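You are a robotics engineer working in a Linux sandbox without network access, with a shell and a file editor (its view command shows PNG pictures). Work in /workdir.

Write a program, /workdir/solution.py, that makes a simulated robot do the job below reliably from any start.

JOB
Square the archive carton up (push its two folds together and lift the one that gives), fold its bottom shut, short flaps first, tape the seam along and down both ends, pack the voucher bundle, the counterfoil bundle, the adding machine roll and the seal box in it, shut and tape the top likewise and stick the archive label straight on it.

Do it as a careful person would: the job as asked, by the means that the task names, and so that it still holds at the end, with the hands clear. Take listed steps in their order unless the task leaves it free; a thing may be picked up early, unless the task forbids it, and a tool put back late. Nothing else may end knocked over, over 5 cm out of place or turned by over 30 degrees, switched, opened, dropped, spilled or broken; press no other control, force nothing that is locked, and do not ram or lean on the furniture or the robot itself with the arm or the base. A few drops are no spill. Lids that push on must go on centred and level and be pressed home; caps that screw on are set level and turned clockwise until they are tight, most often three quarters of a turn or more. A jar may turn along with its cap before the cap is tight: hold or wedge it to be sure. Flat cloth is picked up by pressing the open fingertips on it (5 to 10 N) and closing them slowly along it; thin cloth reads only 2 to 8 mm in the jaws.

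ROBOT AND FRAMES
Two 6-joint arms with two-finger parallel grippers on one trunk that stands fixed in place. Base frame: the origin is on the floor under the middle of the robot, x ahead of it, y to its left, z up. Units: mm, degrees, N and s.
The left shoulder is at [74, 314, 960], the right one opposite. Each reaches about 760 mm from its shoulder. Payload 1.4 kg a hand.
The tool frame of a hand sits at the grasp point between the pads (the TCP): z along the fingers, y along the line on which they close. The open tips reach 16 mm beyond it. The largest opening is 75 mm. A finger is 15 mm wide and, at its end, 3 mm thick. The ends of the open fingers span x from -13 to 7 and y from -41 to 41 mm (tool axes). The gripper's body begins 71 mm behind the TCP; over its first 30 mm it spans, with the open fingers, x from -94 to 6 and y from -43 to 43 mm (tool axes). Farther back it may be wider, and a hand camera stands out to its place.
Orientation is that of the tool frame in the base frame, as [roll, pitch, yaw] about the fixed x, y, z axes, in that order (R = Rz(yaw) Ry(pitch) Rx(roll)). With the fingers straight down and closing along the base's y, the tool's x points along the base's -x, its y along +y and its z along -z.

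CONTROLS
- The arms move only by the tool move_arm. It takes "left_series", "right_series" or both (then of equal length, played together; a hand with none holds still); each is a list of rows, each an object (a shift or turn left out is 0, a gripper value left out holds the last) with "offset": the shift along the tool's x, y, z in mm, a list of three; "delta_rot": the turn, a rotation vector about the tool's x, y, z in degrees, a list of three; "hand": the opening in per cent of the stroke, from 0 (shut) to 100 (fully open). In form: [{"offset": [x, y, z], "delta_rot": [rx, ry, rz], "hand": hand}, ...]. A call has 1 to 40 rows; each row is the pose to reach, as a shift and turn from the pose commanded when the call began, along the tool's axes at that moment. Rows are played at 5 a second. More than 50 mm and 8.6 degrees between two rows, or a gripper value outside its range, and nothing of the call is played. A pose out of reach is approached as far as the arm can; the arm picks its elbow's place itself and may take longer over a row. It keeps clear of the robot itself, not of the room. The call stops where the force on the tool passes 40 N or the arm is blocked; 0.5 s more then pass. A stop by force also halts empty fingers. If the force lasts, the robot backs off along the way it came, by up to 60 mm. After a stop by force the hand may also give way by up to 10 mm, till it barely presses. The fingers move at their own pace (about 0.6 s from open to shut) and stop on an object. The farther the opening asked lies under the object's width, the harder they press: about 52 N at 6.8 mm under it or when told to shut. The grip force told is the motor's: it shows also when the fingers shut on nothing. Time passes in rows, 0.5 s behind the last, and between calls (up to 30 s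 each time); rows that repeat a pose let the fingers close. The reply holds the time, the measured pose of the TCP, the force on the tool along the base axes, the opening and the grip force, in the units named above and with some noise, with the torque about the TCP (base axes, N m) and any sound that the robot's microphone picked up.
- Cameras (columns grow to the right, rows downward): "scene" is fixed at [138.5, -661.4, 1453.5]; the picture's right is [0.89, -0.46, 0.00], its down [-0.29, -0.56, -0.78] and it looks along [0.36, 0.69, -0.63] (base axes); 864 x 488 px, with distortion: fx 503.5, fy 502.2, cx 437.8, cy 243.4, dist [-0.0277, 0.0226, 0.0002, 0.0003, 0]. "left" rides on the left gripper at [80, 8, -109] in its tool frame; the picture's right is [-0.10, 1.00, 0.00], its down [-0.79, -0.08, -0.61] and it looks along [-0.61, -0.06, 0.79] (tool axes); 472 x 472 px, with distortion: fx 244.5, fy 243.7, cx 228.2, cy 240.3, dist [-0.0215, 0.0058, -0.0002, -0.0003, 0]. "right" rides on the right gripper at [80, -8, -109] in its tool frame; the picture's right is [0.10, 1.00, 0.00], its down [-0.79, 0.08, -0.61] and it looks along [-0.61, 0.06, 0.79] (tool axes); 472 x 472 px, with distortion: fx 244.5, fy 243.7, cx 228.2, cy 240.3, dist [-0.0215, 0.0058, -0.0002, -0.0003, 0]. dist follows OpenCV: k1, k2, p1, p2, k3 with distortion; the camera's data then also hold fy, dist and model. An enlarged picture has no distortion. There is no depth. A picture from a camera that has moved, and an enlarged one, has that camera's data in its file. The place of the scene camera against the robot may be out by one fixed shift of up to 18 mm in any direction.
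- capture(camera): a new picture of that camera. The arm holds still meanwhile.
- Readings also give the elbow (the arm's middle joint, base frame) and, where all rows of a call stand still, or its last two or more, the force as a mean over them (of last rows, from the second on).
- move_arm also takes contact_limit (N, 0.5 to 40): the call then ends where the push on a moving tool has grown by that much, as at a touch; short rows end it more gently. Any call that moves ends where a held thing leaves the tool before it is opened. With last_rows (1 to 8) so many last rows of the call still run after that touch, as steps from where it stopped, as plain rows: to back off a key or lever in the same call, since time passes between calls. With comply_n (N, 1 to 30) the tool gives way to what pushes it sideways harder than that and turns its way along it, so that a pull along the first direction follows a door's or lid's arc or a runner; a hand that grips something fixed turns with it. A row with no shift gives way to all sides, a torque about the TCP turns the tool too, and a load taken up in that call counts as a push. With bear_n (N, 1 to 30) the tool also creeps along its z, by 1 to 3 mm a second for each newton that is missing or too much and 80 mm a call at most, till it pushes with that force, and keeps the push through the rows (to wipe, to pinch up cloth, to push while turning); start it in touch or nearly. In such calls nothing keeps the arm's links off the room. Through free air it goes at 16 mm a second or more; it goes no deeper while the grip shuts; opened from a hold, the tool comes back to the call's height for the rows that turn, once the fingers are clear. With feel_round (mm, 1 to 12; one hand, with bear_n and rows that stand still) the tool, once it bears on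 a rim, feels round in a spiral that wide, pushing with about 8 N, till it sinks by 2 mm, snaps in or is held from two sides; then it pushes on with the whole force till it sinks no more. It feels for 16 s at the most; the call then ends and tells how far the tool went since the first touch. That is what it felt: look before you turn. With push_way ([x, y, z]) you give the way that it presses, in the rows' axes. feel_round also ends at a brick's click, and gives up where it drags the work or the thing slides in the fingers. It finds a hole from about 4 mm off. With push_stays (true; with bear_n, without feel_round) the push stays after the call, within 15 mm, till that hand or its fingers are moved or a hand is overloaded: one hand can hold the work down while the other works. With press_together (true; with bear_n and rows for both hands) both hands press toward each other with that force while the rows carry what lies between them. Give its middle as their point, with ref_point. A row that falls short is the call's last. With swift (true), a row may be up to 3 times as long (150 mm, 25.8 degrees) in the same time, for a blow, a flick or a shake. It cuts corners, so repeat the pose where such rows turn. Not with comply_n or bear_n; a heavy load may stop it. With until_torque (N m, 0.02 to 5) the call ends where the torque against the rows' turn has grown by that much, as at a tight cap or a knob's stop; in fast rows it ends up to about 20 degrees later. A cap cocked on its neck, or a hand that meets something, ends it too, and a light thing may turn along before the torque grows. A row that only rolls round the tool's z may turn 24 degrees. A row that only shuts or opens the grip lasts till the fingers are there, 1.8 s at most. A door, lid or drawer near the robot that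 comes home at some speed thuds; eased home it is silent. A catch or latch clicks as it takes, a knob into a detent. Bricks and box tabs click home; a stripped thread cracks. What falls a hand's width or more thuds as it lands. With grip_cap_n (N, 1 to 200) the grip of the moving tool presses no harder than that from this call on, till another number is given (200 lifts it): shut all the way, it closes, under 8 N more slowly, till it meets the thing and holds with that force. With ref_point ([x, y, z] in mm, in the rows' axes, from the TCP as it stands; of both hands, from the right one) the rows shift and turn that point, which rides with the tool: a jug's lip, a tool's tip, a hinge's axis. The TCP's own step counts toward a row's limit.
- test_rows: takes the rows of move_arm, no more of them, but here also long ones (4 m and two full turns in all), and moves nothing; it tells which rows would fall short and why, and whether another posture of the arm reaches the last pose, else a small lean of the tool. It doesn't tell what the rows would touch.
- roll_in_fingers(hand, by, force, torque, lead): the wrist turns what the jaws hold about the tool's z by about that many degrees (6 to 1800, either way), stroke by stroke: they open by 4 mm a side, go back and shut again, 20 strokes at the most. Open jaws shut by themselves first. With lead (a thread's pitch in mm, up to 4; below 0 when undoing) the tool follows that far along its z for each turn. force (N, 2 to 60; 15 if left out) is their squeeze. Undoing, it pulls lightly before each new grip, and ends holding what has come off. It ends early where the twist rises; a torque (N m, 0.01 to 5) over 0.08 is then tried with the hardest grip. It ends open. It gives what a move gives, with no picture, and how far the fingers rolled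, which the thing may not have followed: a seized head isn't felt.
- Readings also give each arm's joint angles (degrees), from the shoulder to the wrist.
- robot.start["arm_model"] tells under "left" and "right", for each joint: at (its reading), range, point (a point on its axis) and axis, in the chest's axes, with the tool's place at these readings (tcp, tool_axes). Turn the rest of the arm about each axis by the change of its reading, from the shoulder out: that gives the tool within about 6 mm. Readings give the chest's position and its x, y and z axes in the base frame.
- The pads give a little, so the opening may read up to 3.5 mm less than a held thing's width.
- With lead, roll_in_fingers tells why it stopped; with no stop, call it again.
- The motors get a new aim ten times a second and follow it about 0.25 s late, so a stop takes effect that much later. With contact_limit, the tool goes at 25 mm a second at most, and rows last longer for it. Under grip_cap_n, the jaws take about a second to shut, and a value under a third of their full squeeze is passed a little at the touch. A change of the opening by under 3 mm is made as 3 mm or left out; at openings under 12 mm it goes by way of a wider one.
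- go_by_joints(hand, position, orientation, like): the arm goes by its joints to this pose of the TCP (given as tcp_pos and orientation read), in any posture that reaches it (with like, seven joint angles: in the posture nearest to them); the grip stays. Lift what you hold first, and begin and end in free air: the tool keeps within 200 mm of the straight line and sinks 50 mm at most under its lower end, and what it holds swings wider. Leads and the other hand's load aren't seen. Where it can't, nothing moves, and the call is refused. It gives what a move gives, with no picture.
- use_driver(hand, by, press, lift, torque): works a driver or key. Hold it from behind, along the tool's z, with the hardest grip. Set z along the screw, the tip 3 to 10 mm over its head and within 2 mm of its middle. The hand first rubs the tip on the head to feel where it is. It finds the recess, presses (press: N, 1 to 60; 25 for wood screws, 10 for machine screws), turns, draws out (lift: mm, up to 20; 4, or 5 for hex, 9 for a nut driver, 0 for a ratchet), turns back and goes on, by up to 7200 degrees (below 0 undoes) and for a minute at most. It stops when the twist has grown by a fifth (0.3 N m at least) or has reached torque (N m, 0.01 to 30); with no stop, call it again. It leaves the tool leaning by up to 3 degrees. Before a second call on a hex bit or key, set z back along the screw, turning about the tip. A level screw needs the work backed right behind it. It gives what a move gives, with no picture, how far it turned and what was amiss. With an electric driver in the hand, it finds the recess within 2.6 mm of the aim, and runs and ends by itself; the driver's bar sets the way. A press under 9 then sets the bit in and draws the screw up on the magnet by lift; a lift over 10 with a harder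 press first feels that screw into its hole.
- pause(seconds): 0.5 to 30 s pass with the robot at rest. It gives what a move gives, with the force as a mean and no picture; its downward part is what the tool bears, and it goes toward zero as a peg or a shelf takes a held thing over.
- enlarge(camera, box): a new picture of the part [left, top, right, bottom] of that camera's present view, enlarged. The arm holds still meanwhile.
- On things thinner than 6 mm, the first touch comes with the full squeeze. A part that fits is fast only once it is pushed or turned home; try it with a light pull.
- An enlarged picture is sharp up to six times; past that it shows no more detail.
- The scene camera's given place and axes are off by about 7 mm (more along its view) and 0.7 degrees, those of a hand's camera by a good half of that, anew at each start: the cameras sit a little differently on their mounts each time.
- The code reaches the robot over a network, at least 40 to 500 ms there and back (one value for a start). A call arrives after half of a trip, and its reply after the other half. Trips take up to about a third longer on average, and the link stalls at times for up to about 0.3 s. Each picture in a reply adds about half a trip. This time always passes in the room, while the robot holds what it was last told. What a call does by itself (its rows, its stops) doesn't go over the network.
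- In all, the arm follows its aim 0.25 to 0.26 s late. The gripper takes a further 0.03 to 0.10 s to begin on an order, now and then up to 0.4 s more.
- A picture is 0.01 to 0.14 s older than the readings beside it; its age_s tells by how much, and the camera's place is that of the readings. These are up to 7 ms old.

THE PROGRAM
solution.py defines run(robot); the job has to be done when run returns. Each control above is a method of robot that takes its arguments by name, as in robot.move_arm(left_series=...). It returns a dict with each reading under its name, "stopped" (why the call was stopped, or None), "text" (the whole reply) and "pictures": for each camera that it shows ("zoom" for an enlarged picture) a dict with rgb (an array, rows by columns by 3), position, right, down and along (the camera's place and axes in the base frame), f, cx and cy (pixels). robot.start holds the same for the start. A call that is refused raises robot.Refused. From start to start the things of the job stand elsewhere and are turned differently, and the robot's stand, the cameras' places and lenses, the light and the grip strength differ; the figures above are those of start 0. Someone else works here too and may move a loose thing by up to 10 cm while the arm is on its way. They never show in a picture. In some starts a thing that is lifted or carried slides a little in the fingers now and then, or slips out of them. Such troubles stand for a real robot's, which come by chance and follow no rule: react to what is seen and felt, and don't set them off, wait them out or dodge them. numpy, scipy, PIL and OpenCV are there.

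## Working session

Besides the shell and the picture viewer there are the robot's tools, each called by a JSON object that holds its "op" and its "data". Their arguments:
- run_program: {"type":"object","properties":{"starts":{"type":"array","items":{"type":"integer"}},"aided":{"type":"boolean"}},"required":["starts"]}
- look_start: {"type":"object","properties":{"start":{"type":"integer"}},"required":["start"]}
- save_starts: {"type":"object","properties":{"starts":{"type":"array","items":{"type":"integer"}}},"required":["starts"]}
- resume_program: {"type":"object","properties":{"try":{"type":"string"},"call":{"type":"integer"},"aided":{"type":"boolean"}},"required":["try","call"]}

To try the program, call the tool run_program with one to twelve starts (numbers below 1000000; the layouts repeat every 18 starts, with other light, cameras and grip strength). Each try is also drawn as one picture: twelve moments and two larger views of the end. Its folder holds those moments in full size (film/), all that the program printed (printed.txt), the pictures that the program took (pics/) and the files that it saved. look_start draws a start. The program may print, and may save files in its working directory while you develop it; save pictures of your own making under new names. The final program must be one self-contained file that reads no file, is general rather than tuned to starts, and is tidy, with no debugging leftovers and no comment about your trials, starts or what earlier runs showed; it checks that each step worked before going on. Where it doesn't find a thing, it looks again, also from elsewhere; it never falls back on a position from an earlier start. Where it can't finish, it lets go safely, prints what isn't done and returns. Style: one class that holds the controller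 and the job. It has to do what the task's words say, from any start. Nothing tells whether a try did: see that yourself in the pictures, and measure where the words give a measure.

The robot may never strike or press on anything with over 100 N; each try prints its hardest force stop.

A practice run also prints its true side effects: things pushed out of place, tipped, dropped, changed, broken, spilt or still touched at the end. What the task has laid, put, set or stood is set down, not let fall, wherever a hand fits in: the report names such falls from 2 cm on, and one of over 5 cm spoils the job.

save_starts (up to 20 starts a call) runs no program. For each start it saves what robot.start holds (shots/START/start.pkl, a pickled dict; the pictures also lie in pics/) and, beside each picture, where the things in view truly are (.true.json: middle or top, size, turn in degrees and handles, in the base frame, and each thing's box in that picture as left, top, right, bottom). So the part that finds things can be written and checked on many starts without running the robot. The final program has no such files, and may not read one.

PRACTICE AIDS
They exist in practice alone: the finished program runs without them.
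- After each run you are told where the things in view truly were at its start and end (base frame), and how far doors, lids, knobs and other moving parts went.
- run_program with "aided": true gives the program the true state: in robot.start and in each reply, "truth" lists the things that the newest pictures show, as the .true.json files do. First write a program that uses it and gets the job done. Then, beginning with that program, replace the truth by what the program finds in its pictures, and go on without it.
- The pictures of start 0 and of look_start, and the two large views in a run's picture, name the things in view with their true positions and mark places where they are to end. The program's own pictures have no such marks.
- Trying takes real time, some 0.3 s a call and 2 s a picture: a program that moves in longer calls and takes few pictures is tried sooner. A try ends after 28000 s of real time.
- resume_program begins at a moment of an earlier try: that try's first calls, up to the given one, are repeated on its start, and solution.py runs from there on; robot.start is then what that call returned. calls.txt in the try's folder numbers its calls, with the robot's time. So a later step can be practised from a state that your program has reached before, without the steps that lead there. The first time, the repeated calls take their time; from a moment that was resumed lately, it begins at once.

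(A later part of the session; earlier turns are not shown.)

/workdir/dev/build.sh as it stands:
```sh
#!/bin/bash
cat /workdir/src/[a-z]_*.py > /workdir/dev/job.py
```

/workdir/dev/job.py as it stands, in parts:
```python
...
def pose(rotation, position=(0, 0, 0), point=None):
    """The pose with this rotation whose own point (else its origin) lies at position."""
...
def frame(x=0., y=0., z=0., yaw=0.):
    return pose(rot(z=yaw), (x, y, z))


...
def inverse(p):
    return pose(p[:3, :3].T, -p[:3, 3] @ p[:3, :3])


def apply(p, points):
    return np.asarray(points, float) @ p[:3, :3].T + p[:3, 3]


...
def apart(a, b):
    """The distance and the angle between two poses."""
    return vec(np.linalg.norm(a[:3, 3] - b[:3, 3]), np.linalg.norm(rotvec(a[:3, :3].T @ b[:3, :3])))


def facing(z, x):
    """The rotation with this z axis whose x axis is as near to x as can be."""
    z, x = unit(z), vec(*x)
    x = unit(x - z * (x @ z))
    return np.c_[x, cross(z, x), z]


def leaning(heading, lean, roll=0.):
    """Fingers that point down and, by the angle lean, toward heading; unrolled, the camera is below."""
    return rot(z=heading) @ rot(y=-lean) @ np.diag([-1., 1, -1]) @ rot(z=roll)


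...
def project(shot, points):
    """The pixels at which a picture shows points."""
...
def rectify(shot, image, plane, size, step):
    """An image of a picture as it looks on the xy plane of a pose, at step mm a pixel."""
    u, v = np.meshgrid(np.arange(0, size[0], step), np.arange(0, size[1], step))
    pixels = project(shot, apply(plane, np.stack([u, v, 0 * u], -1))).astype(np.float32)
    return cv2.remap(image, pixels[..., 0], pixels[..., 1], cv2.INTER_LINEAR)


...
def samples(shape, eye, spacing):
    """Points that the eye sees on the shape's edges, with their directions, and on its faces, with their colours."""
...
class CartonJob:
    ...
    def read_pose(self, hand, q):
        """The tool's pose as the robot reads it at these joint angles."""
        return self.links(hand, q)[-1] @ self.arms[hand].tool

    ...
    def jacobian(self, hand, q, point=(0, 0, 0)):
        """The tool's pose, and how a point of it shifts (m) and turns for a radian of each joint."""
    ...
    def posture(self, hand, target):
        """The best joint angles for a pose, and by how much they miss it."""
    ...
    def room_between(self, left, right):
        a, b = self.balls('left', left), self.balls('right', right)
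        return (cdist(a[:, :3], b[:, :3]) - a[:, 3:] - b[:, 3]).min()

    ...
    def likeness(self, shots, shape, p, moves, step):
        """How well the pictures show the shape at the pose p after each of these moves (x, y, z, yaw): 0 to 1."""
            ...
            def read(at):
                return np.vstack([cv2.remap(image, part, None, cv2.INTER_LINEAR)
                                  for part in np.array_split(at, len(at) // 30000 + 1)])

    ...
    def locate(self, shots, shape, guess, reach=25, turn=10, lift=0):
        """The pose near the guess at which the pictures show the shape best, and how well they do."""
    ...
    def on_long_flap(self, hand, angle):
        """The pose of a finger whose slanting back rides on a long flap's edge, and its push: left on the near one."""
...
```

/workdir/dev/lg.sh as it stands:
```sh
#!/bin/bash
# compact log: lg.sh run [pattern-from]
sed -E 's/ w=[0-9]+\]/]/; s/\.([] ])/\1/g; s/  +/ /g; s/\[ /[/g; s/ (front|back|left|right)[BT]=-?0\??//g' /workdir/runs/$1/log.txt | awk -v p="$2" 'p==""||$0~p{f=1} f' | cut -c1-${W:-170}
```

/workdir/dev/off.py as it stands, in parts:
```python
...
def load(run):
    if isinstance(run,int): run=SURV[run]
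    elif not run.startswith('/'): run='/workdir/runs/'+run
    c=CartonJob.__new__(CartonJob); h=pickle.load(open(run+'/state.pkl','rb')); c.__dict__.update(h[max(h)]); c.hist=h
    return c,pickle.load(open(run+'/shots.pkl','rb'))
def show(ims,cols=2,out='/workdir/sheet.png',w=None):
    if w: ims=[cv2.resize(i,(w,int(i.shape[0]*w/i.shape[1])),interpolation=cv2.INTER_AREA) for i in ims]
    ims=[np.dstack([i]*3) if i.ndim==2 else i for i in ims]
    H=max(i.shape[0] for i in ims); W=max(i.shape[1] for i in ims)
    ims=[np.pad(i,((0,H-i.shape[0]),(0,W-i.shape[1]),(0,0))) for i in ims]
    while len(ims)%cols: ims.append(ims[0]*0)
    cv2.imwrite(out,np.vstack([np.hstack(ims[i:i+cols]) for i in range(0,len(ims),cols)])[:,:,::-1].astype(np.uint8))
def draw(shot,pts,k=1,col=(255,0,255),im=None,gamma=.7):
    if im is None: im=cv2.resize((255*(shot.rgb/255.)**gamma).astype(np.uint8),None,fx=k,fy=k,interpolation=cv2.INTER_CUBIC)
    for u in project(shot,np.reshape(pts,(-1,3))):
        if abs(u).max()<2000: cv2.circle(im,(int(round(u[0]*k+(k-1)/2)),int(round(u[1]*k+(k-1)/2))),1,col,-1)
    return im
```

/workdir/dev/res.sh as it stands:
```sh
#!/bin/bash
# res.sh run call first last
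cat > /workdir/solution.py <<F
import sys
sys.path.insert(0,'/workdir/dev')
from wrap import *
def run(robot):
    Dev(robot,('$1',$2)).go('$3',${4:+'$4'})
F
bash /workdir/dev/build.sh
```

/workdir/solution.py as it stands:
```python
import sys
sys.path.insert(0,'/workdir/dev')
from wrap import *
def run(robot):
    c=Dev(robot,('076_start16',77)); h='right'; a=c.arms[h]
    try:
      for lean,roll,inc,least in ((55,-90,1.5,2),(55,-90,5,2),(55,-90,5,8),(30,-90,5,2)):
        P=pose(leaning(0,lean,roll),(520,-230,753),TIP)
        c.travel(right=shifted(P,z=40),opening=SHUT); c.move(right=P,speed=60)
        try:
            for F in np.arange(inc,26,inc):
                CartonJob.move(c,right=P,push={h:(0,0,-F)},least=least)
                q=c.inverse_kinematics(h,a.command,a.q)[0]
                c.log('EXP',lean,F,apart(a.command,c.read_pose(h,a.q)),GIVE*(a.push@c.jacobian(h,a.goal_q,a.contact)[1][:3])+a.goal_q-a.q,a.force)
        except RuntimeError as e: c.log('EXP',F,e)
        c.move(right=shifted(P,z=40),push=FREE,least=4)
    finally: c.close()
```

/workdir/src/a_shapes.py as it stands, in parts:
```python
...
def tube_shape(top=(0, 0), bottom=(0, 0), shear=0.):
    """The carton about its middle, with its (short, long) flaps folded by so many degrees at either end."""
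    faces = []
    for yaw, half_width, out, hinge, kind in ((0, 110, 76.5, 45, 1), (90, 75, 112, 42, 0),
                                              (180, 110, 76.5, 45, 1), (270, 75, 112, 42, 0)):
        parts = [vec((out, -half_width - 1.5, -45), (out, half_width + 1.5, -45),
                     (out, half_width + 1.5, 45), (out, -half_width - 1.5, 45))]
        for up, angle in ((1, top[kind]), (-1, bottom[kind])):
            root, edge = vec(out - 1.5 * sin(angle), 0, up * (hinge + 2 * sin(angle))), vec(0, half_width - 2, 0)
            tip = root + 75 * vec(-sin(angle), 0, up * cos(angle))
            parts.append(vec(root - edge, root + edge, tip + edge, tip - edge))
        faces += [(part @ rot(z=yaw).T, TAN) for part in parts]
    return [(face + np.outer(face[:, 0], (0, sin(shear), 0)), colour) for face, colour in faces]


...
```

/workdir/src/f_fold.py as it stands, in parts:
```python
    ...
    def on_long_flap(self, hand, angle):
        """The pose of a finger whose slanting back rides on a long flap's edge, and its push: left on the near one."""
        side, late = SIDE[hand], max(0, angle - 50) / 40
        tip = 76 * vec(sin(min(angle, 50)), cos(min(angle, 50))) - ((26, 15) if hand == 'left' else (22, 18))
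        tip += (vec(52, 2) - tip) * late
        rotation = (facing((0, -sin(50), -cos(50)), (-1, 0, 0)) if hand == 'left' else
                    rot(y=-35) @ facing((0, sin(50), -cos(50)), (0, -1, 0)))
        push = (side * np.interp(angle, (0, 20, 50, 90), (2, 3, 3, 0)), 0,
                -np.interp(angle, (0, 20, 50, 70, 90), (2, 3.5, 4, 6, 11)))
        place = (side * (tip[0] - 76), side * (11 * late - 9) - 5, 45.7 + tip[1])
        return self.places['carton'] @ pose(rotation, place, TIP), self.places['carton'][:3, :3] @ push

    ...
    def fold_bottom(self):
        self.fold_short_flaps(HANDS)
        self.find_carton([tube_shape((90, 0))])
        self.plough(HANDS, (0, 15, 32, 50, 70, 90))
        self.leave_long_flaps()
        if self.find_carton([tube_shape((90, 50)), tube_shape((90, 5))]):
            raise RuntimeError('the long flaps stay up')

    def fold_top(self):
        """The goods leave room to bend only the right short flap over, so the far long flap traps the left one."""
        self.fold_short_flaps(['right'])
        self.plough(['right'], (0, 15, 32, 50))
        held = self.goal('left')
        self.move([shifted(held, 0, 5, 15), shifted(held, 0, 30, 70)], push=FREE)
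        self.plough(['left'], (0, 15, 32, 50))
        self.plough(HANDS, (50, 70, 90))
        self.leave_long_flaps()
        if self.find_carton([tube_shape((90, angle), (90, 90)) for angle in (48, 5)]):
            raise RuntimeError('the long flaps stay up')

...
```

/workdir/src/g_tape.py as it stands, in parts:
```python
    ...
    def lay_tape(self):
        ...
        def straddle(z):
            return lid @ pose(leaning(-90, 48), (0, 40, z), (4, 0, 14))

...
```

```bash
cd /workdir; cat > /tmp/v.py <<'E'
import sys; sys.path.insert(0,'/workdir/dev')
from off import *
c,shots=load('077_start16'); p=c.places['carton']
def off(h,P,F,pt=(0,0,12)):
    q=c.posture(h,P)[0]; d=GIVE*(vec(*F)@c.jacobian(h,q,pt)[1][:3]); print(h,F,d,apart(c.read_pose(h,q),c.read_pose(h,q+d)))
off('left',pose(rot(x=-29) @ facing((.1, 0, -1), (-1, 0, 0)), (470, 100, 750), (3, 3, 15)),(0,-26,-5))
off('right',pose(facing((.15, 0, -1), (-1, 0, 0)), (470, -260, 790), (3, 3, 15)),(0,26,-2))
for h in HANDS: off(h,*c.on_long_flap(h,90))
lid=frame(440,-30,918,59)
off('left',lid@pose(leaning(-90, 48), (0, 40, 0), (4, 0, 14)),(0,0,-15))
off('left',lid@pose(leaning(-152, 48, -75), (58, 40, 0), TIP),(0,0,-15))
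for y,z,l,F in ((-122,-40,-8,(0,5.5,0)),(-50,12,0,(0,1,-6)),(100,12,47,(0,0,-5.5)),(124,-40,52,(0,-6,0))):
    off('right',lid @ pose(rot(x=-l) @ facing((-1, 0, 0), (0, 0, -1)), (0, y, z)) @ GUN_GRASP,lid[:3,:3]@F,inverse(GUN_GRASP)[:3,3])
E
python3 /tmp/v.py; grep -A3 -B6 blocked runs/056_start16/log.txt | cut -c1-150; cat runs/069_start16/log.txt | cut -c1-150 | sed -n 1,75p
```

```text
left (0, -26, -5) [  7.9   0.6  -1.   -6.9 -18.2   5.2] [114.5  21.7]
right (0, 26, -2) [  7.8   0.3  -0.3  -3.  -25.2   6.5] [134.1  26.6]
left [  0.   0. -11.] [ 0.   3.6  2.4  3.7  7.  -2.1] [62.9 11. ]
right [  0.   0. -11.] [0.  3.6 3.1 9.5 2.1 1.5] [90.2 17.1]
left (0, 0, -15) [ 0.   4.9  4.3 11.8 -1.8  0.1] [112.3  21. ]
left (0, 0, -15) [ 0.   4.6  2.9  1.9  9.8 -2.6] [72.3 12.6]
right [-4.7  2.8  0. ] [ 1.7  0.3  1.   4.9 -5.2  7.1] [43.3 14.4]
right [-0.9  0.5 -6. ] [ 0.3  1.9  1.9  5.4 -0.9 -0.3] [48.3  9.2]
right [ 0.   0.  -5.5] [ 0.   1.5  1.7  5.4 -0.   4.4] [47.6  8.6]
right [ 5.1 -3.1  0. ] [-1.8  0.2  0.6  1.8  5.4 -6.2] [34.5 10.6]
[94 t=262] move_arm  ['heard: rip']
[94 t=262] (118, -24, 46) roller [-3.4 83.  12.3] u [ -1.7 -45.3 -35.1] box [ 0. -2.] 60.0
[95 t=263] (118, -36, 46) roller [ 1.9 77.8 10.8] u [ -0.3 -45.6 -34.7] box [ 0. -2.] 60.0
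[96 t=265] (118, -46, 46) roller [ 4.8 76.2  7.2] u [  0.  -46.1 -34. ] box [ 0. -2.] 60.0
[98 t=267] move_arm  ['heard: rip']
[98 t=267] (118, -46, 38) roller [ 8.3 74.2  4. ] u [  1.2 -39.7 -41.3] box [ 0. -2.] 60.0
[99 t=269] move_arm STOP ['stopped in row 4 (right hand): the arm was blocked; the commanded pose is now the measured one']
[99 t=269] (119, -45, 30) roller [20.9 68.8 13.5] u [  4.5 -32.8 -46.8] box [ 0. -1.] 60.0
[101 t=272] move_arm  ['heard: snap']
[101 t=272] (124, -43, 20) roller [ 14.3 123.4 -21.9] u [  3.4 -19.7 -53.7] box [ 0. -1.] 60.0
[208 t=510] NEAR right deck 1
[210 t=516] turned l p [381.5 115.1 832. ] lag [-10.5  -3.   -4.2] 2.3 F [3.7 0.7 0.4] op 0.0 q [ 34  10 137  -5 106  31]
[210 t=516] turned r p [ 439.1 -139.6  826.2] lag [2.5 5.3 2.4] 1.7 F [-1.2 -0.8  0.2] op 0.0 q [ 18  30 103  32  67 -52]
[210 t=516]  carton [449.0, 56.0, 797.0] -31.0 90 210 backB=90? backT=50 backW=92 frontB=90? frontT=45 leftB=89 leftT=88 leftW=87 rightB=89 rightT=90 
[211 t=517]  carton [449.0, 56.0, 797.0] -31.0 90 211 backB=90? backT=50 backW=92 frontB=90? frontT=45 leftB=89 leftT=88 leftW=87 rightB=89 rightT=90 
[212 t=517] [412.3 -10.6   0. ] 59.0
[217 t=528] straddle l p [369.2  11.4 857.6] lag [2.3 2.6 1.2] 0.5 F [ 0.  -0.1 13.2] op 59.8 q [ 48  13 132 -16 104  10]
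[217 t=528]  carton [449.0, 56.0, 797.0] -31.0 90 217 backB=90? backT=90 backW=92 frontB=90? frontT=90 leftB=89 leftT=90 leftW=87 rightB=89? rightT=90
[218 t=530] NEAR right leaflet -32
[219 t=536] there r p [ 600.5 -129.3 1009.9] lag [1.4 0.  3.1] 1.9 F [-2.2 -1.2 -3.3] op 21.8 q [  4  34  99 -41  36  12]
[219 t=536]  carton [449.0, 56.0, 797.0] -31.0 90 219 backB=90? backT=90 backW=92 frontB=90 frontT=90 leftB=89 leftT=90 leftW=87 rightB=89? rightT=90 
[219 t=536] NEAR right leaflet -29
[220 t=538] (-140, -50, -8) roller [  -1.6 -140.4  -50. ] u [  0.    8.1 -56.7] box [ 75.8 131.8] 59.0
[220 t=538] NEAR right leaflet -9
[221 t=540] (-132, -50, -8) roller [  -1.2 -130.5  -56.3] u [ -0.3   8.6 -56.7] box [ 75.8 131.8] 59.0
[221 t=540] NEAR right leaflet -1
[222 t=541] (-122, -50, -8) roller [   1.  -127.3  -47.5] u [  0.5   7.2 -56.8] box [ 75.8 131.8] 59.0
[222 t=541] NEAR right leaflet 4
[223 t=542] move_arm  ['heard: rip']
[223 t=542] (-122, -50, -8) roller [   1.3 -122.7  -48.1] u [  0.2   7.6 -56.8] box [ 75.8 131.8] 59.0
[223 t=542] d -0.74755064500836
[223 t=542] NEAR right leaflet 4
[224 t=544] move_arm  ['heard: snap, rip']
[224 t=544] (-122, -34, -8) roller [  -0.2 -122.1  -36.3] u [ -0.1   7.7 -56.8] box [ 75.2 132.2] 59.0
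[224 t=544] NEAR right leaflet 4
[225 t=545] (-122, -19, -8) roller [  -0.  -122.7  -19.9] u [ -0.1   7.7 -56.8] box [ 75.2 132.2] 59.0
[225 t=545] NEAR right leaflet 4
[226 t=547] move_arm  ['heard: rip']
[226 t=547] (-122, -6, -8) roller [  -0.5 -122.8   -6.8] u [ -0.1   7.7 -56.8] box [ 75.2 132.2] 59.0
[226 t=547] NEAR right leaflet 4
[227 t=548] (-122, -4, -8) roller [  -0.5 -126.6   -4.7] u [  0.1   7.2 -56.8] box [ 75.2 132.2] 59.0
[227 t=548] NEAR right leaflet 5
[228 t=550] (-124, 18, -4) roller [  -1.5 -124.4   16.6] u [ -0.2   4.3 -57.1] box [ 75.2 132.2] 59.0
[229 t=552] (-105.5, 19, 0) roller [  -0.5 -105.4   22.4] u [  0.1   0.1 -57.3] box [ 75.2 132.2] 59.0
[230 t=553] (-104.5, 12.5, 0) roller [  -0.6 -104.9   13.3] u [  0.1  -0.2 -57.3] box [ 75.2 132.2] 59.0
[231 t=555] move_arm  ['heard: rip']
[231 t=555] (-103.5, 12.5, 0) roller [   1.8 -105.3   12.5] u [  0.2  -0.7 -57.3] box [ 75.2 132.2] 59.0
[233 t=557] move_arm  ['heard: rip']
[233 t=557] (-72, 12.5, 0) roller [  2.3 -72.8  12.6] u [  0.1  -0.4 -57.3] box [ 75.2 132.2] 59.0
[234 t=559] move_arm  ['heard: rip']
[234 t=559] (-42, 12.5, 0) roller [ -0.1 -43.6  13.3] u [  0.3  -0.3 -57.3] box [ 75.2 132.2] 59.0
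[235 t=560] move_arm  ['heard: rip']
[235 t=560] (-12, 12.5, 0) roller [  1.  -12.4  14. ] u [  0.2  -0.1 -57.3] box [ 75.2 132.2] 59.0
[239 t=567] hold l p [408.6  69.8 855. ] lag [ 0.5 -0.2 -0.2] 0.6 F [ 0.5 -0.1 15.2] op 0.0 q [ 18  34 102  26  46   4]
[240 t=570] move_arm  ['heard: rip']
[240 t=570] (18, 12.5, 3) roller [ 0.4 10.6 14.1] u [  0.3  -3.8 -57.2] box [ 75.2 132.2] 59.0
[241 t=572] move_arm  ['heard: rip']
[241 t=572] (48, 12.5, 8) roller [ 1.9 47.1 14.9] u [  0.4  -8.  -56.7] box [ 75.2 132.2] 59.0
[242 t=574] move_arm  ['heard: rip']
[242 t=574] (76, 12.5, 18) roller [ 1.2 76.  14.7] u [  0.1 -17.7 -54.5] box [ 75.2 132.2] 59.0
[243 t=576] move_arm  ['heard: rip']
[243 t=576] (88, 12.5, 32) roller [ 0.6 88.  14.5] u [  0.2 -30.3 -48.6] box [ 75.2 132.2] 59.0
[244 t=579] (95, 12.5, 47) roller [ 0.8 95.6 13.6] u [  0.5 -41.7 -39.3] box [ 75.2 132.2] 59.0
[245 t=580] move_arm  ['heard: rip']
[245 t=580] (101, 12.5, 47) roller [-0.4 99.6 13.7] u [  0.1 -42.1 -38.9] box [ 75.2 132.2] 59.0
[246 t=582] (105.5, 12.5, 47) roller [ -0.7 103.2  13.8] u [ -0.1 -42.1 -38.9] box [ 75.2 132.2] 59.0
[247 t=583] (107.5, 12.5, 47) roller [  0.9 106.7  15.2] u [  0.2 -42.  -39. ] box [ 75.2 132.2] 59.0
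[248 t=585] (122, -2, 47) roller [  2.7 127.1  -2.5] u [  0.5 -41.6 -39.4] box [ 75.2 132.2] 59.0
[249 t=586] (124, -8, 47) roller [  0.8 124.9  -6.5] u [  0.  -41.6 -39.4] box [ 75.2 132.2] 59.0
[250 t=588] move_arm  ['heard: rip']
[250 t=588] (124, -10, 47) roller [ -0.2 122.   -7.8] u [ -0.3 -42.  -38.9] box [ 75.2 132.2] 59.0
[252 t=590] move_arm  ['heard: rip']
[252 t=590] (124, -22, 47) roller [ -1.3 122.  -20.4] u [ -0.  -42.1 -38.9] box [ 75.2 132.2] 59.0
[253 t=591] (124, -34, 47) roller [ -1.4 122.3 -34.6] u [ -0.  -42.2 -38.8] box [ 75.2 132.2] 59.0
[254 t=593] move_arm  ['heard: rip, snap, rip']
[254 t=593] (124, -46, 47) roller [ -0.  122.6 -45.3] u [ -0.  -42.2 -38.8] box [ 75.2 132.2] 59.0
[255 t=594] move_arm  ['heard: snap']
[255 t=594] (124, -46, 38) roller [  0.5 124.  -46.1] u [  0.2 -35.5 -44.9] box [ 75.2 132.2] 59.0
[256 t=596] (126, -46, 30) roller [ -1.  129.5 -46.9] u [ -0.1 -28.  -50. ] box [ 75.2 132.2] 59.0
[258 t=598] (152, -30, 30) roller [ -3.7 156.7 -35.3] u [ -0.3 -27.7 -50.1] box [ 75.2 132.2] 59.0
[259 t=601] (162, 40, 30) roller [ -1.2 161.3  36.7] u [ -0.3 -28.4 -49.7] box [ 75.2 132.2] 59.0
[262 t=611] over r p [ 539.8 -418.7  808.4] lag [ 2.2 -1.3 -1.4] 0.8 F [ 3.4 -0.7 -4.2] op 21.8 q [ -8  57  59  65  91 -95]
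[262 t=611] NEAR right table -5
[264 t=614] laid r p [ 538.6 -420.6  795. ] lag [ 3.4  0.6 -0. ] 0.8 F [2.2 0.1 0.8] op 21.8 q [ -8  58  61  63  92 -95]
[266 t=616] {'name': 'red tape gun', 'centre': [553.0, -474.0, 791.0], 'size': [307.0, 125.0, 58.0], 'yaw': -90.0, 'tilt': 0, 'foot_top_z': [762.0, 82
```

```bash
cd /workdir; cat > /tmp/v.py <<'E'
import sys; sys.path.insert(0,'/workdir/dev')
from off import *
c,shots=load('077_start16'); p=c.places['carton']
a=c.arms['right']; t=inverse(GUN_GRASP); a.load=np.c_[apply(t, GUN_BALLS[:, :3]), GUN_BALLS[:, 3]]
for z in (918,845):
 for X in (440,487):
  lid=frame(X,-30,z,59)
  qr=c.posture('right',lid @ pose(facing((-1, 0, 0), (0, 0, -1)), (0, -12, 12)) @ GUN_GRASP)[0]
  for y,lean in ((40,48),(55,40),(60,36),(65,32),(70,28)):
    P=lid@pose(leaning(-90, lean), (0, y, 0), (4, 0, 14)); h='left'
    q,m=c.posture(h,P); d=GIVE*(vec(0,0,-15)@c.jacobian(h,q,(0,0,12))[1][:3]); c.arms[h].opening=60
    print(z,X,y,lean,m,apart(c.read_pose(h,q),c.read_pose(h,q+d)),round(c.room_between(q,qr)))
E
python3 /tmp/v.py
```

```text
918 440 40 48 [0. 0.] [112.3  21. ] 36
918 440 55 40 [0. 0.] [98.2 18.7] 50
918 440 60 36 [0. 0.] [91.1 17.5] 46
918 440 65 32 [0. 0.] [83.9 16.2] 43
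918 440 70 28 [0. 0.] [76.6 14.9] 39
918 487 40 48 [0. 0.] [118.9  21.7] 36
918 487 55 40 [0. 0.] [104.   19.3] 50
918 487 60 36 [0. 0.] [96.6 18.1] 46
918 487 65 32 [0. 0.] [89.1 16.7] 43
918 487 70 28 [0. 0.] [81.6 15.4] 39
845 440 40 48 [0. 0.] [113.7  20.6] 36
845 440 55 40 [0. 0.] [100.9  18.4] 49
845 440 60 36 [0. 0.] [94.3 17.2] 46
845 440 65 32 [0. 0.] [87.4 16. ] 43
845 440 70 28 [0. 0.] [80.4 14.7] 39
845 487 40 48 [0. 0.] [120.9  21.3] 36
845 487 55 40 [0. 0.] [107.3  19. ] 50
845 487 60 36 [0. 0.] [100.3  17.8] 46
845 487 65 32 [0. 0.] [93.2 16.6] 43
845 487 70 28 [0. 0.] [85.9 15.2] 39
```

```bash
cd /workdir; python3 - <<'E'
p='src/f_fold.py'; s=open(p).read()
s=s.replace("tip += (vec(52, 2) - tip) * late","tip += (vec(55, 2) - tip) * late")
s=s.replace("(2, 3.5, 4, 6, 11)))","(2, 3.5, 4, 5.5, 8.5)))")
s=s.replace("side * (11 * late - 9) - 5,","side * (15 * late - 9) - 5,")
s=s.replace("(0, 15, 32, 50, 70, 90))","(0, 15, 32, 50, 68, 80, 90))").replace("(50, 70, 90))","(50, 68, 80, 90))")
open(p,'w').write(s)
p='src/g_tape.py'; s=open(p).read()
s=s.replace("pose(leaning(-90, 48), (0, 40, z), (4, 0, 14))","pose(leaning(-90, 32), (0, 65, z), (2, 0, 14))")
open(p,'w').write(s)
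p='src/a_shapes.py'; s=open(p).read()
old=s[s.index("        parts = [vec((out, -half_width - 1.5, -45)"):s.index("        faces += [(part @ rot(z=yaw).T")]
new='''        high, low = (hinge + 76 * (end[kind] == 0) for end in (top, bottom))
        parts = [vec((out, -half_width - 1, -low), (out, half_width + 1, -low),
                     (out, half_width + 1, high), (out, -half_width - 1, high))]
        for up, angle in ((1, top[kind]), (-1, bottom[kind])):
            root, edge = vec(out - 1.5 * sin(angle), 0, up * (hinge + 2 * sin(angle))), vec(0, half_width - 2, 0)
            tip = root + 75 * vec(-sin(angle), 0, up * cos(angle))
            parts += [vec(root - edge, root + edge, tip + edge, tip - edge)] * (angle > 0)
'''
s=s.replace(old,new)
open(p,'w').write(s)
p='src/f_fold.py'; s=open(p).read()
s=s.replace("tube_shape((90, 5))]","tube_shape((90, 0))]").replace("for angle in (48, 5)]","for angle in (48, 0)]")
open(p,'w').write(s)
E
bash dev/res.sh 076_start16 77 fold_bottom
```

```text
(no output)
```

{"op": "resume_program", "data": {"try": "076_start16", "call": 77, "aided": true}}

```text
start 16: the program ran to its end; ended at 335 s after 94 calls; force stops 0; side effects: none; picture: runs/079_start16/film.png
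truly, at the start (base frame, mm): archive carton middle [480.0, -10.0, 752.0], turned -90.0 degrees; voucher bundle middle [394.0, 282.0, 776.0], turned -99.0 degrees; archive carton inside top [440.0, -10.0, 828.0], turned -90.0 degrees; counterfoil bundle middle [590.0, 251.0, 774.0], turned -99.0 degrees; adding machine roll middle [499.0, 310.0, 781.0], turned -99.0 degrees; seal box middle [485.0, 223.0, 777.0], turned -99.0 degrees; archive label middle [413.0, -400.0, 837.0], turned -90.0 degrees; label feeder middle [439.0, -400.0, 799.0], turned -90.0 degrees; tape board middle [495.0, -470.0, 764.0], turned -90.0 degrees; red tape gun middle [559.0, -472.0, 791.0], turned -90.0 degrees; archive carton right bottom flap middle [400.0, -195.0, 754.0], turned to -0.0 degrees (shut 90.0, open 0.0); archive carton back bottom flap middle [396.0, -160.0, 761.0], turned to 0.0 degrees (shut 90.0, open 0.0); goods board middle [495.0, 266.0, 764.0], turned -99.0 degrees; archive carton back wall middle [480.0, -160.0, 761.0], turned to 178.0 degrees (shut 90.0, open 0.0)
truly, at the end (base frame, mm): archive carton middle [403.0, -92.0, 871.0], turned -28.0 degrees; voucher bundle middle [394.0, 282.0, 776.0], turned -99.0 degrees; archive carton inside top [440.0, -25.0, 911.0], turned -28.0 degrees; counterfoil bundle middle [590.0, 251.0, 774.0], turned -99.0 degrees; archive label middle [413.0, -400.0, 837.0], turned -90.0 degrees; archive carton left bottom flap middle [377.0, 7.0, 912.0], turned to 92.4 degrees (shut 90.0, open 0.0); archive carton left wall middle [344.0, 27.0, 871.0], turned to 87.5 degrees (shut 90.0, open 0.0); archive carton front bottom flap middle [421.0, -59.0, 917.0], turned to 90.3 degrees (shut 90.0, open 0.0); archive carton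 back bottom flap middle [464.0, 6.0, 917.0], turned to 90.3 degrees (shut 90.0, open 0.0); archive carton back wall middle [482.0, 40.0, 871.0], turned to 92.5 degrees (shut 90.0, open 0.0); archive carton right bottom flap middle [508.0, -60.0, 913.0], turned to 91.0 degrees (shut 90.0, open 0.0); archive carton left top flap middle [344.0, 27.0, 792.0], turned to -0.0 degrees (shut 90.0, open 0.0); archive carton front top flap middle [403.0, -92.0, 788.0], turned to 0.1 degrees (shut 90.0, open 0.0); archive carton right wall middle [541.0, -80.0, 871.0], turned to 87.5 degrees (shut 90.0, open 0.0); archive carton back top flap middle [481.0, 39.0, 788.0], turned to 1.9 degrees (shut 90.0, open 0.0); label feeder middle [439.0, -400.0, 799.0], turned -90.0 degrees
truly, parts that move: archive carton right bottom flap turns from 90 (shut) to 0 (open) degrees: -0 at the start, -0 to 160.8 on the way, 91 at the end; archive carton back bottom flap turns from 90 (shut) to 0 (open) degrees: 0 at the start, 0 to 90.3 on the way, 90.3 at the end; archive carton back wall turns from 90 (shut) to 0 (open) degrees: 178 at the start, 90.4 to 178 on the way, 92.5 at the end; archive carton right wall turns from 90 (shut) to 0 (open) degrees: 89.5 at the start, 87.4 to 89.6 on the way, 87.5 at the end; archive carton right top flap turns from 90 (shut) to 0 (open) degrees: -0 at the start, -0 to -0 on the way, -0 at the end; archive carton left bottom flap turns from 90 (shut) to 0 (open) degrees: -0 at the start, -0 to 163.1 on the way, 92.4 at the end; archive carton left wall turns from 90 (shut) to 0 (open) degrees: 89.5 at the start, 87.4 to 89.6 on the way, 87.5 at the end; archive carton left top flap turns from 90 (shut) to 0 (open) degrees: -0 at the start, -0 to -0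 on the way, -0 at the end
FAIL in tape_bottom RuntimeError('the tape does not hold the flaps')
```

```bash
cd /workdir; W=150 bash dev/lg.sh 079_start16 "^.96 " | grep -v '^ *\(File\|~\|\^\)' | head -150
```

```text
[96 t=193] plough:1133 l p[397 -32 962] lag[-3 -1 -2] F[-2 -0 5] o0 r p[471 -37 955] lag[1 1 0] F[1 -0 4] o0
[96 t=193] carton [369.0, -29.0, 871.0] -90.0 90 96 backB=57 backT=1 backW=90 frontB=52 leftB=92 leftW=89 rightB=91 rightW=89
[97 t=194] plough:1133 l p[401 -30 955] lag[4 5 -9] F[-3 -1 7] o0 r p[469 -38 950] lag[-5 -4 -8] F[3 0 7] o0
[97 t=194] carton [369.0, -29.0, 871.0] -90.0 90 97 backB=62 backT=1 backW=90 frontB=58 leftB=92 leftW=89 rightB=91 rightW=89
[98 t=196] plough:1133 l p[405 -28 938] lag[6 6 -2] F[-3 -1 6] o0 r p[466 -41 944] lag[-7 -6 -10] F[2 3 6] o0
[98 t=196] carton [368.0, -29.0, 871.0] -90.0 90 98 backB=69 backW=90 frontB=78 leftB=92 leftW=89 rightB=91 rightW=89
[99 t=197] plough:1133 l p[408 -22 929] lag[9 4 -1] F[-3 -1 8] o0 r p[458 -48 928] lag[-4 -3 -1] F[1 2 6] o0
[99 t=197] carton [366.0, -29.0, 871.0] -90.0 90 99 backB=90 backW=92 frontB=90 frontT=1 leftB=92 leftW=87 rightB=91 rightW=87
[101 t=203] leave_long_flaps:1138 l p[380 27 1011] lag[-0 0 3] F[-1 0 -0] o0 r p[487 -95 1006] lag[0 -1 2] F[-1 0 -1] o0
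[101 t=203] carton [367.0, -31.0, 871.0] -91.0 90 101 backB=51 backT=1 backW=92 frontB=51 frontT=1? leftB=92 leftW=87 rightB=91 rightW=87
[105 t=207] score 0.48 0 from guess [7.3 1 ]
[105 t=207] FOUND carton 0 [439.2 -36.4 871.3] -1.0 err [-3.8 -4.1] 0.0 age 0
[105 t=207] carton [367.0, -31.0, 871.0] -91.0 90 105 backB=51 backT=1? backW=92 frontB=51 frontT=1? leftB=92 leftW=87 rightB=91 rightW=87
[105 t=207] MARK tape_bottom
[107 t=216] swivel:1079 l p[540 50 905] lag[-3 0 -4] F[4 -1 0] o0 r p[339 -122 903] lag[2 0 -1] F[-1 -1 -1] o0
[107 t=216] carton [367.0, -31.0, 871.0] -91.0 90 107 backB=51 backT=1? backW=92 frontB=51 frontT=1 leftB=92 leftW=87 rightB=91 rightW=87
[108 t=220] swivel:1080 l p[406 87 903] lag[-3 -1 -2] F[-1 1 1] o0 r p[474 -162 903] lag[0 2 -0] F[-0 0 0] o0
[108 t=220] carton [408.0, -102.0, 871.0] -28.0 90 108 backB=51 backW=92 frontB=51 frontT=1? leftB=92 leftW=87 rightB=91 rightW=87
[109 t=222] swivel:1082 l p[427 114 969] lag[0 0 3] F[-0 1 -0] o0 r p[450 -188 971] lag[-0 0 2] F[-0 0 -1] o0
[109 t=222] carton [408.0, -102.0, 871.0] -28.0 90 109 backB=51 backW=92 frontB=51 leftB=92 leftW=87 rightB=91 rightW=87
[113 t=224] score 0.49 0 from guess [3.4 2.2]
[113 t=224] FOUND carton 0 [441 -33.5 871.3] 61.2 err [-2.7 1.4] -0.8 age 0
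[113 t=224] carton [408.0, -102.0, 871.0] -28.0 90 113 backB=51 backW=92 frontB=51 leftB=92 leftW=87 rightB=91 rightW=87
[116 t=231] score 0.44 0 from guess [2.7 0 ]
[116 t=231] FOUND gun 0 [561 -480.3 791 ] -89.8 err [2 -8.3] 0.2 age 0
[117 t=235] take_gun:1217 r p[537 -421 798] lag[-1 -1 -3] F[-1 1 1] o42
[119 t=239] take_gun:1222 r p[525 -419 923] lag[1 -2 2] F[2 -0 -3] o22
[122 t=248] lay_tape:1259 l p[377 2 963] lag[2 -2 1] F[0 -0 3] o60
[123 t=250] lay_tape:1260 l p[375 3 935] lag[4 -2 -1] F[-2 0 17] o59
[124 t=252] lay_tape:1263 r p[615 -132 1055] lag[-2 -1 5] F[5 -1 -4] o22
[125 t=253] lay_tape:1264 r p[607 -129 1057] lag[-1 0 2] F[1 -0 -5] o22
[126 t=255] lay_tape:1265 r p[598 -127 1062] lag[-1 3 -2] F[5 -1 -4] o22
[127 t=256] move_arm ['heard: rip']
[127 t=256] lay_tape:1266 r p[597 -124 1062] lag[0 0 -2] F[5 -2 -4] o22
[128 t=258] move_arm ['heard: rip']
[128 t=258] lay_tape:1268 r p[599 -125 1065] lag[-2 1 8] F[4 -4 -6] o22
[129 t=259] move_arm ['heard: rip']
[129 t=259] lay_tape:1268 r p[597 -124 1087] lag[-0 -0 -1] F[5 -3 -5] o22
[130 t=261] lay_tape:1268 r p[597 -124 1100] lag[-0 -0 -1] F[6 -1 -4] o22
[131 t=262] lay_tape:1269 r p[598 -124 1105] lag[-1 0 -4] F[0 0 -4] o22
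[132 t=264] lay_tape:1270 r p[587 -118 1120] lag[1 -1 7] F[0 -1 -4] o22
[133 t=266] lay_tape:1271 r p[559 -104 1129] lag[-0 1 2] F[1 -0 -5] o22
[134 t=267] lay_tape:1272 r p[559 -104 1124] lag[-1 1 0] F[-2 -1 -4] o22
[135 t=268] move_arm ['heard: rip']
[135 t=268] lay_tape:1273 r p[558 -101 1122] lag[-1 -1 2] F[1 0 3] o22
[136 t=270] move_arm ['heard: rip']
[136 t=270] lay_tape:1275 r p[529 -85 1123] lag[0 -2 1] F[1 -0 3] o22
[137 t=272] move_arm ['heard: rip']
[137 t=272] lay_tape:1275 r p[502 -71 1123] lag[1 -1 1] F[2 0 2] o22
[138 t=274] move_arm ['heard: rip']
[138 t=274] lay_tape:1275 r p[477 -59 1124] lag[0 1 0] F[2 -1 2] o22
[139 t=276] lay_tape:1277 l p[433 48 954] lag[0 -0 -1] F[1 -0 0] o0
[140 t=278] lay_tape:1278 l p[432 47 933] lag[1 0 -4] F[4 0 4] o0
[141 t=279] lay_tape:1279 l p[432 48 928] lag[1 -1 1] F[1 0 16] o0
[142 t=281] lay_tape:1281 r p[447 -43 1127] lag[-5 5 -2] F[0 0 2] o22
[143 t=283] move_arm ['heard: rip, rip']
[143 t=283] lay_tape:1281 r p[402 -15 1128] lag[-1 -1 -1] F[3 0 2] o22
[144 t=286] move_arm ['heard: rip']
[144 t=286] lay_tape:1281 r p[346 13 1126] lag[0 1 -2] F[1 1 2] o22
[145 t=288] move_arm ['heard: rip']
[145 t=288] lay_tape:1281 r p[296 42 1113] lag[-1 0 -2] F[2 1 2] o22
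[146 t=291] lay_tape:1281 r p[250 66 1088] lag[1 0 -2] F[0 -1 1] o22
[147 t=292] lay_tape:1281 r p[246 68 1087] lag[-1 1 -1] F[0 -1 1] o22
[148 t=294] move_arm ['heard: rip']
[148 t=294] lay_tape:1281 r p[243 71 1087] lag[-1 1 -1] F[-0 -1 1] o22
[149 t=295] lay_tape:1282 r p[239 73 1088] lag[1 -0 -2] F[1 -0 -4] o22
[150 t=296] lay_tape:1284 r p[223 83 1076] lag[4 -4 -4] F[1 0 -3] o22
[151 t=298] lay_tape:1284 r p[221 84 1071] lag[1 -2 1] F[-0 -0 -4] o22
[152 t=300] lay_tape:1286 r p[224 83 1067] lag[1 -2 -2] F[-0 2 -3] o22
[153 t=301] move_arm ['heard: rip']
[153 t=301] lay_tape:1288 r p[225 81 1067] lag[0 -0 -4] F[-5 4 -3] o22
[154 t=303] move_arm ['heard: rip']
[154 t=303] lay_tape:1288 r p[221 82 1050] lag[-0 0 -3] F[-3 3 -6] o22
[155 t=304] lay_tape:1288 r p[213 87 1029] lag[1 -1 -0] F[-4 2 -2] o22
[156 t=306] move_arm ['heard: rip']
[156 t=306] lay_tape:1288 r p[213 87 1019] lag[1 -1 -2] F[-5 2 -2] o22
[157 t=308] move_arm ['heard: snap']
[157 t=308] lay_tape:1290 r p[245 68 1041] lag[3 -0 3] F[-4 2 -5] o22
[158 t=309] lay_tape:1291 r p[264 58 1055] lag[3 -1 0] F[-2 0 -4] o22
[159 t=311] lay_tape:1292 r p[244 68 1062] lag[1 1 10] F[0 0 -5] o22
[160 t=314] lay_tape:1293 r p[236 75 1142] lag[0 -1 0] F[-0 0 -6] o22
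[161 t=316] lay_tape:1294 l p[434 87 995] lag[-0 1 3] F[-3 1 -1] o0
[163 t=324] put_gun_back:1229 r p[540 -421 813] lag[-4 -0 -6] F[4 -1 -4] o22
[164 t=326] put_gun_back:1230 r p[540 -423 801] lag[-4 1 -7] F[-5 1 -3] o22
[165 t=327] put_gun_back:1232 r p[538 -421 798] lag[-3 -0 -3] F[1 0 -1] o22
[167 t=330] put_gun_back:1234 r p[540 -419 872] lag[-4 -2 -2] F[-3 -0 -2] o42
[171 t=333] score 0.42 1 from guess [13.4 1.2]
[171 t=333] FOUND carton 1 [430.7 -24.9 871.3] 62.4 err [-8 0] 0.4 age 0
[171 t=333] carton [403.0, -92.0, 871.0] -28.0 90 171 backB=90 backT=1? backW=92 frontB=90 leftB=92 leftW=87 manila folder cover=0? rightB=91 rightW=8
[171 t=333] FAIL Traceback (most recent call last):
 s.mark(f.__name__); f(); done.append(f.__name__)
 self.tape((0, 0))
 raise RuntimeError('the tape does not hold the flaps')
RuntimeError: the tape does not hold the flaps

[171 t=333] MARK END
```

```bash
cd /workdir; cat > /tmp/v.py <<'E'
import sys; sys.path.insert(0,'/workdir/dev')
from off import *
c,shots=load('079_start16'); p=c.places['carton']; ims=[]
np.set_printoptions(precision=2)
for sh,ss in ((tube_shape((90,90)),shots[-3:]),):
  p2,sc=c.locate(ss,sh,p,24,12); print(p2[:2,3],sc)
  for s in ss:
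    e,sp=samples(sh,apply(inverse(p2),s.pose[:3,3]),12)
    im=draw(s,apply(p2,e[:,:3])); im0=draw(s,np.zeros((0,3)))
    ims+=[cv2.resize(i,(472*im.shape[1]//im.shape[0],472)) for i in (im0,im)]; print(s.camera,c.likeness([s],sh,p2,np.zeros((1,4)),1),c.likeness([s],tube_shape((90,50)),p,np.zeros((1,4)),1))
show([i[:,-472:] if i.shape[1]<500 else i[:,180:652] for i in ims[0::2]+ims[1::2]],3)
E
python3 /tmp/v.py
```

```text
[437.35 -26.68] 0.42354556100579877
left [0.4] [0.41]
right [0.34] [0.3]
scene [0.42] [0.44]
```

View /workdir/sheet.png

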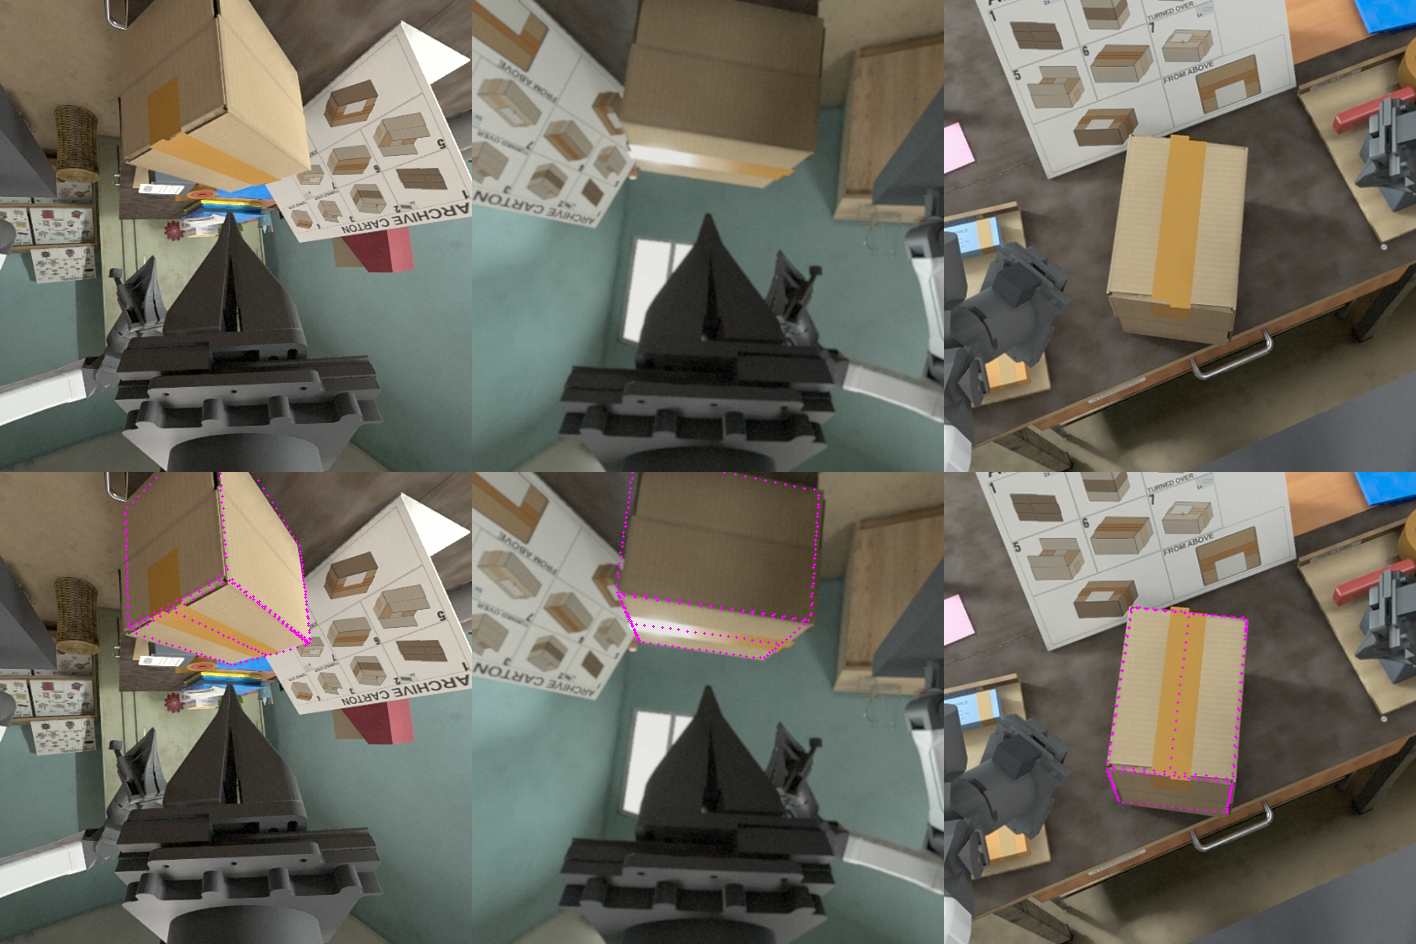

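```bash
cd /workdir; cat > /tmp/v.py <<'E'
import sys; sys.path.insert(0,'/workdir/dev')
from off import *
c,shots=load('079_start16'); p=frame(437.4,-26.7,871.3,62.4); ims=[]
np.set_printoptions(precision=2)
for s in shots[-3:]:
    im=cv2.GaussianBlur(s.rgb,(0,0),1).astype(np.float32)/c.white[s.camera]
    for nm,P in (('top',[(0,y,48) for y in (-90,-30,30,90)]),('card',[(50,y,48) for y in (-90,90)]),('left',[(0,113,25),(50,113,25)])):
        u=project(s,apply(p,P)).round().astype(int); print(s.camera,nm,im[u[:,1],u[:,0]].tolist().__repr__()[:0],*[x.round(2) for x in im[u[:,1],u[:,0]]])
    ims.append(rectify(s,s.rgb,p@frame(-100,-140,48),(200,280),.7))
    ims.append(rectify(s,s.rgb,p@pose(rot(x=-90),(-100,113.5,70)),(200,200),.7))
show(ims,6)
E
python3 /tmp/v.py
```

```text
left top  [0.95 0.68 0.33] [0.95 0.66 0.27] [0.96 0.67 0.28] [0.96 0.67 0.31]
left card  [0.96 0.86 0.69] [0.92 0.79 0.61]
left left  [0.48 0.31 0.09] [0.45 0.36 0.26]
right top  [1.43 1.44 1.53] [1.42 1.42 1.49] [1.1  0.89 0.68] [0.96 0.69 0.33]
right card  [1.07 0.99 0.87] [0.95 0.83 0.64]
right left  [0.84 0.74 0.56] [0.95 0.68 0.33]
scene top  [1.01 0.7  0.28] [0.99 0.69 0.28] [0.98 0.68 0.28] [0.98 0.68 0.28]
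scene card  [0.98 0.87 0.67] [0.95 0.84 0.64]
scene left  [0.55 0.37 0.16] [0.47 0.38 0.28]
```

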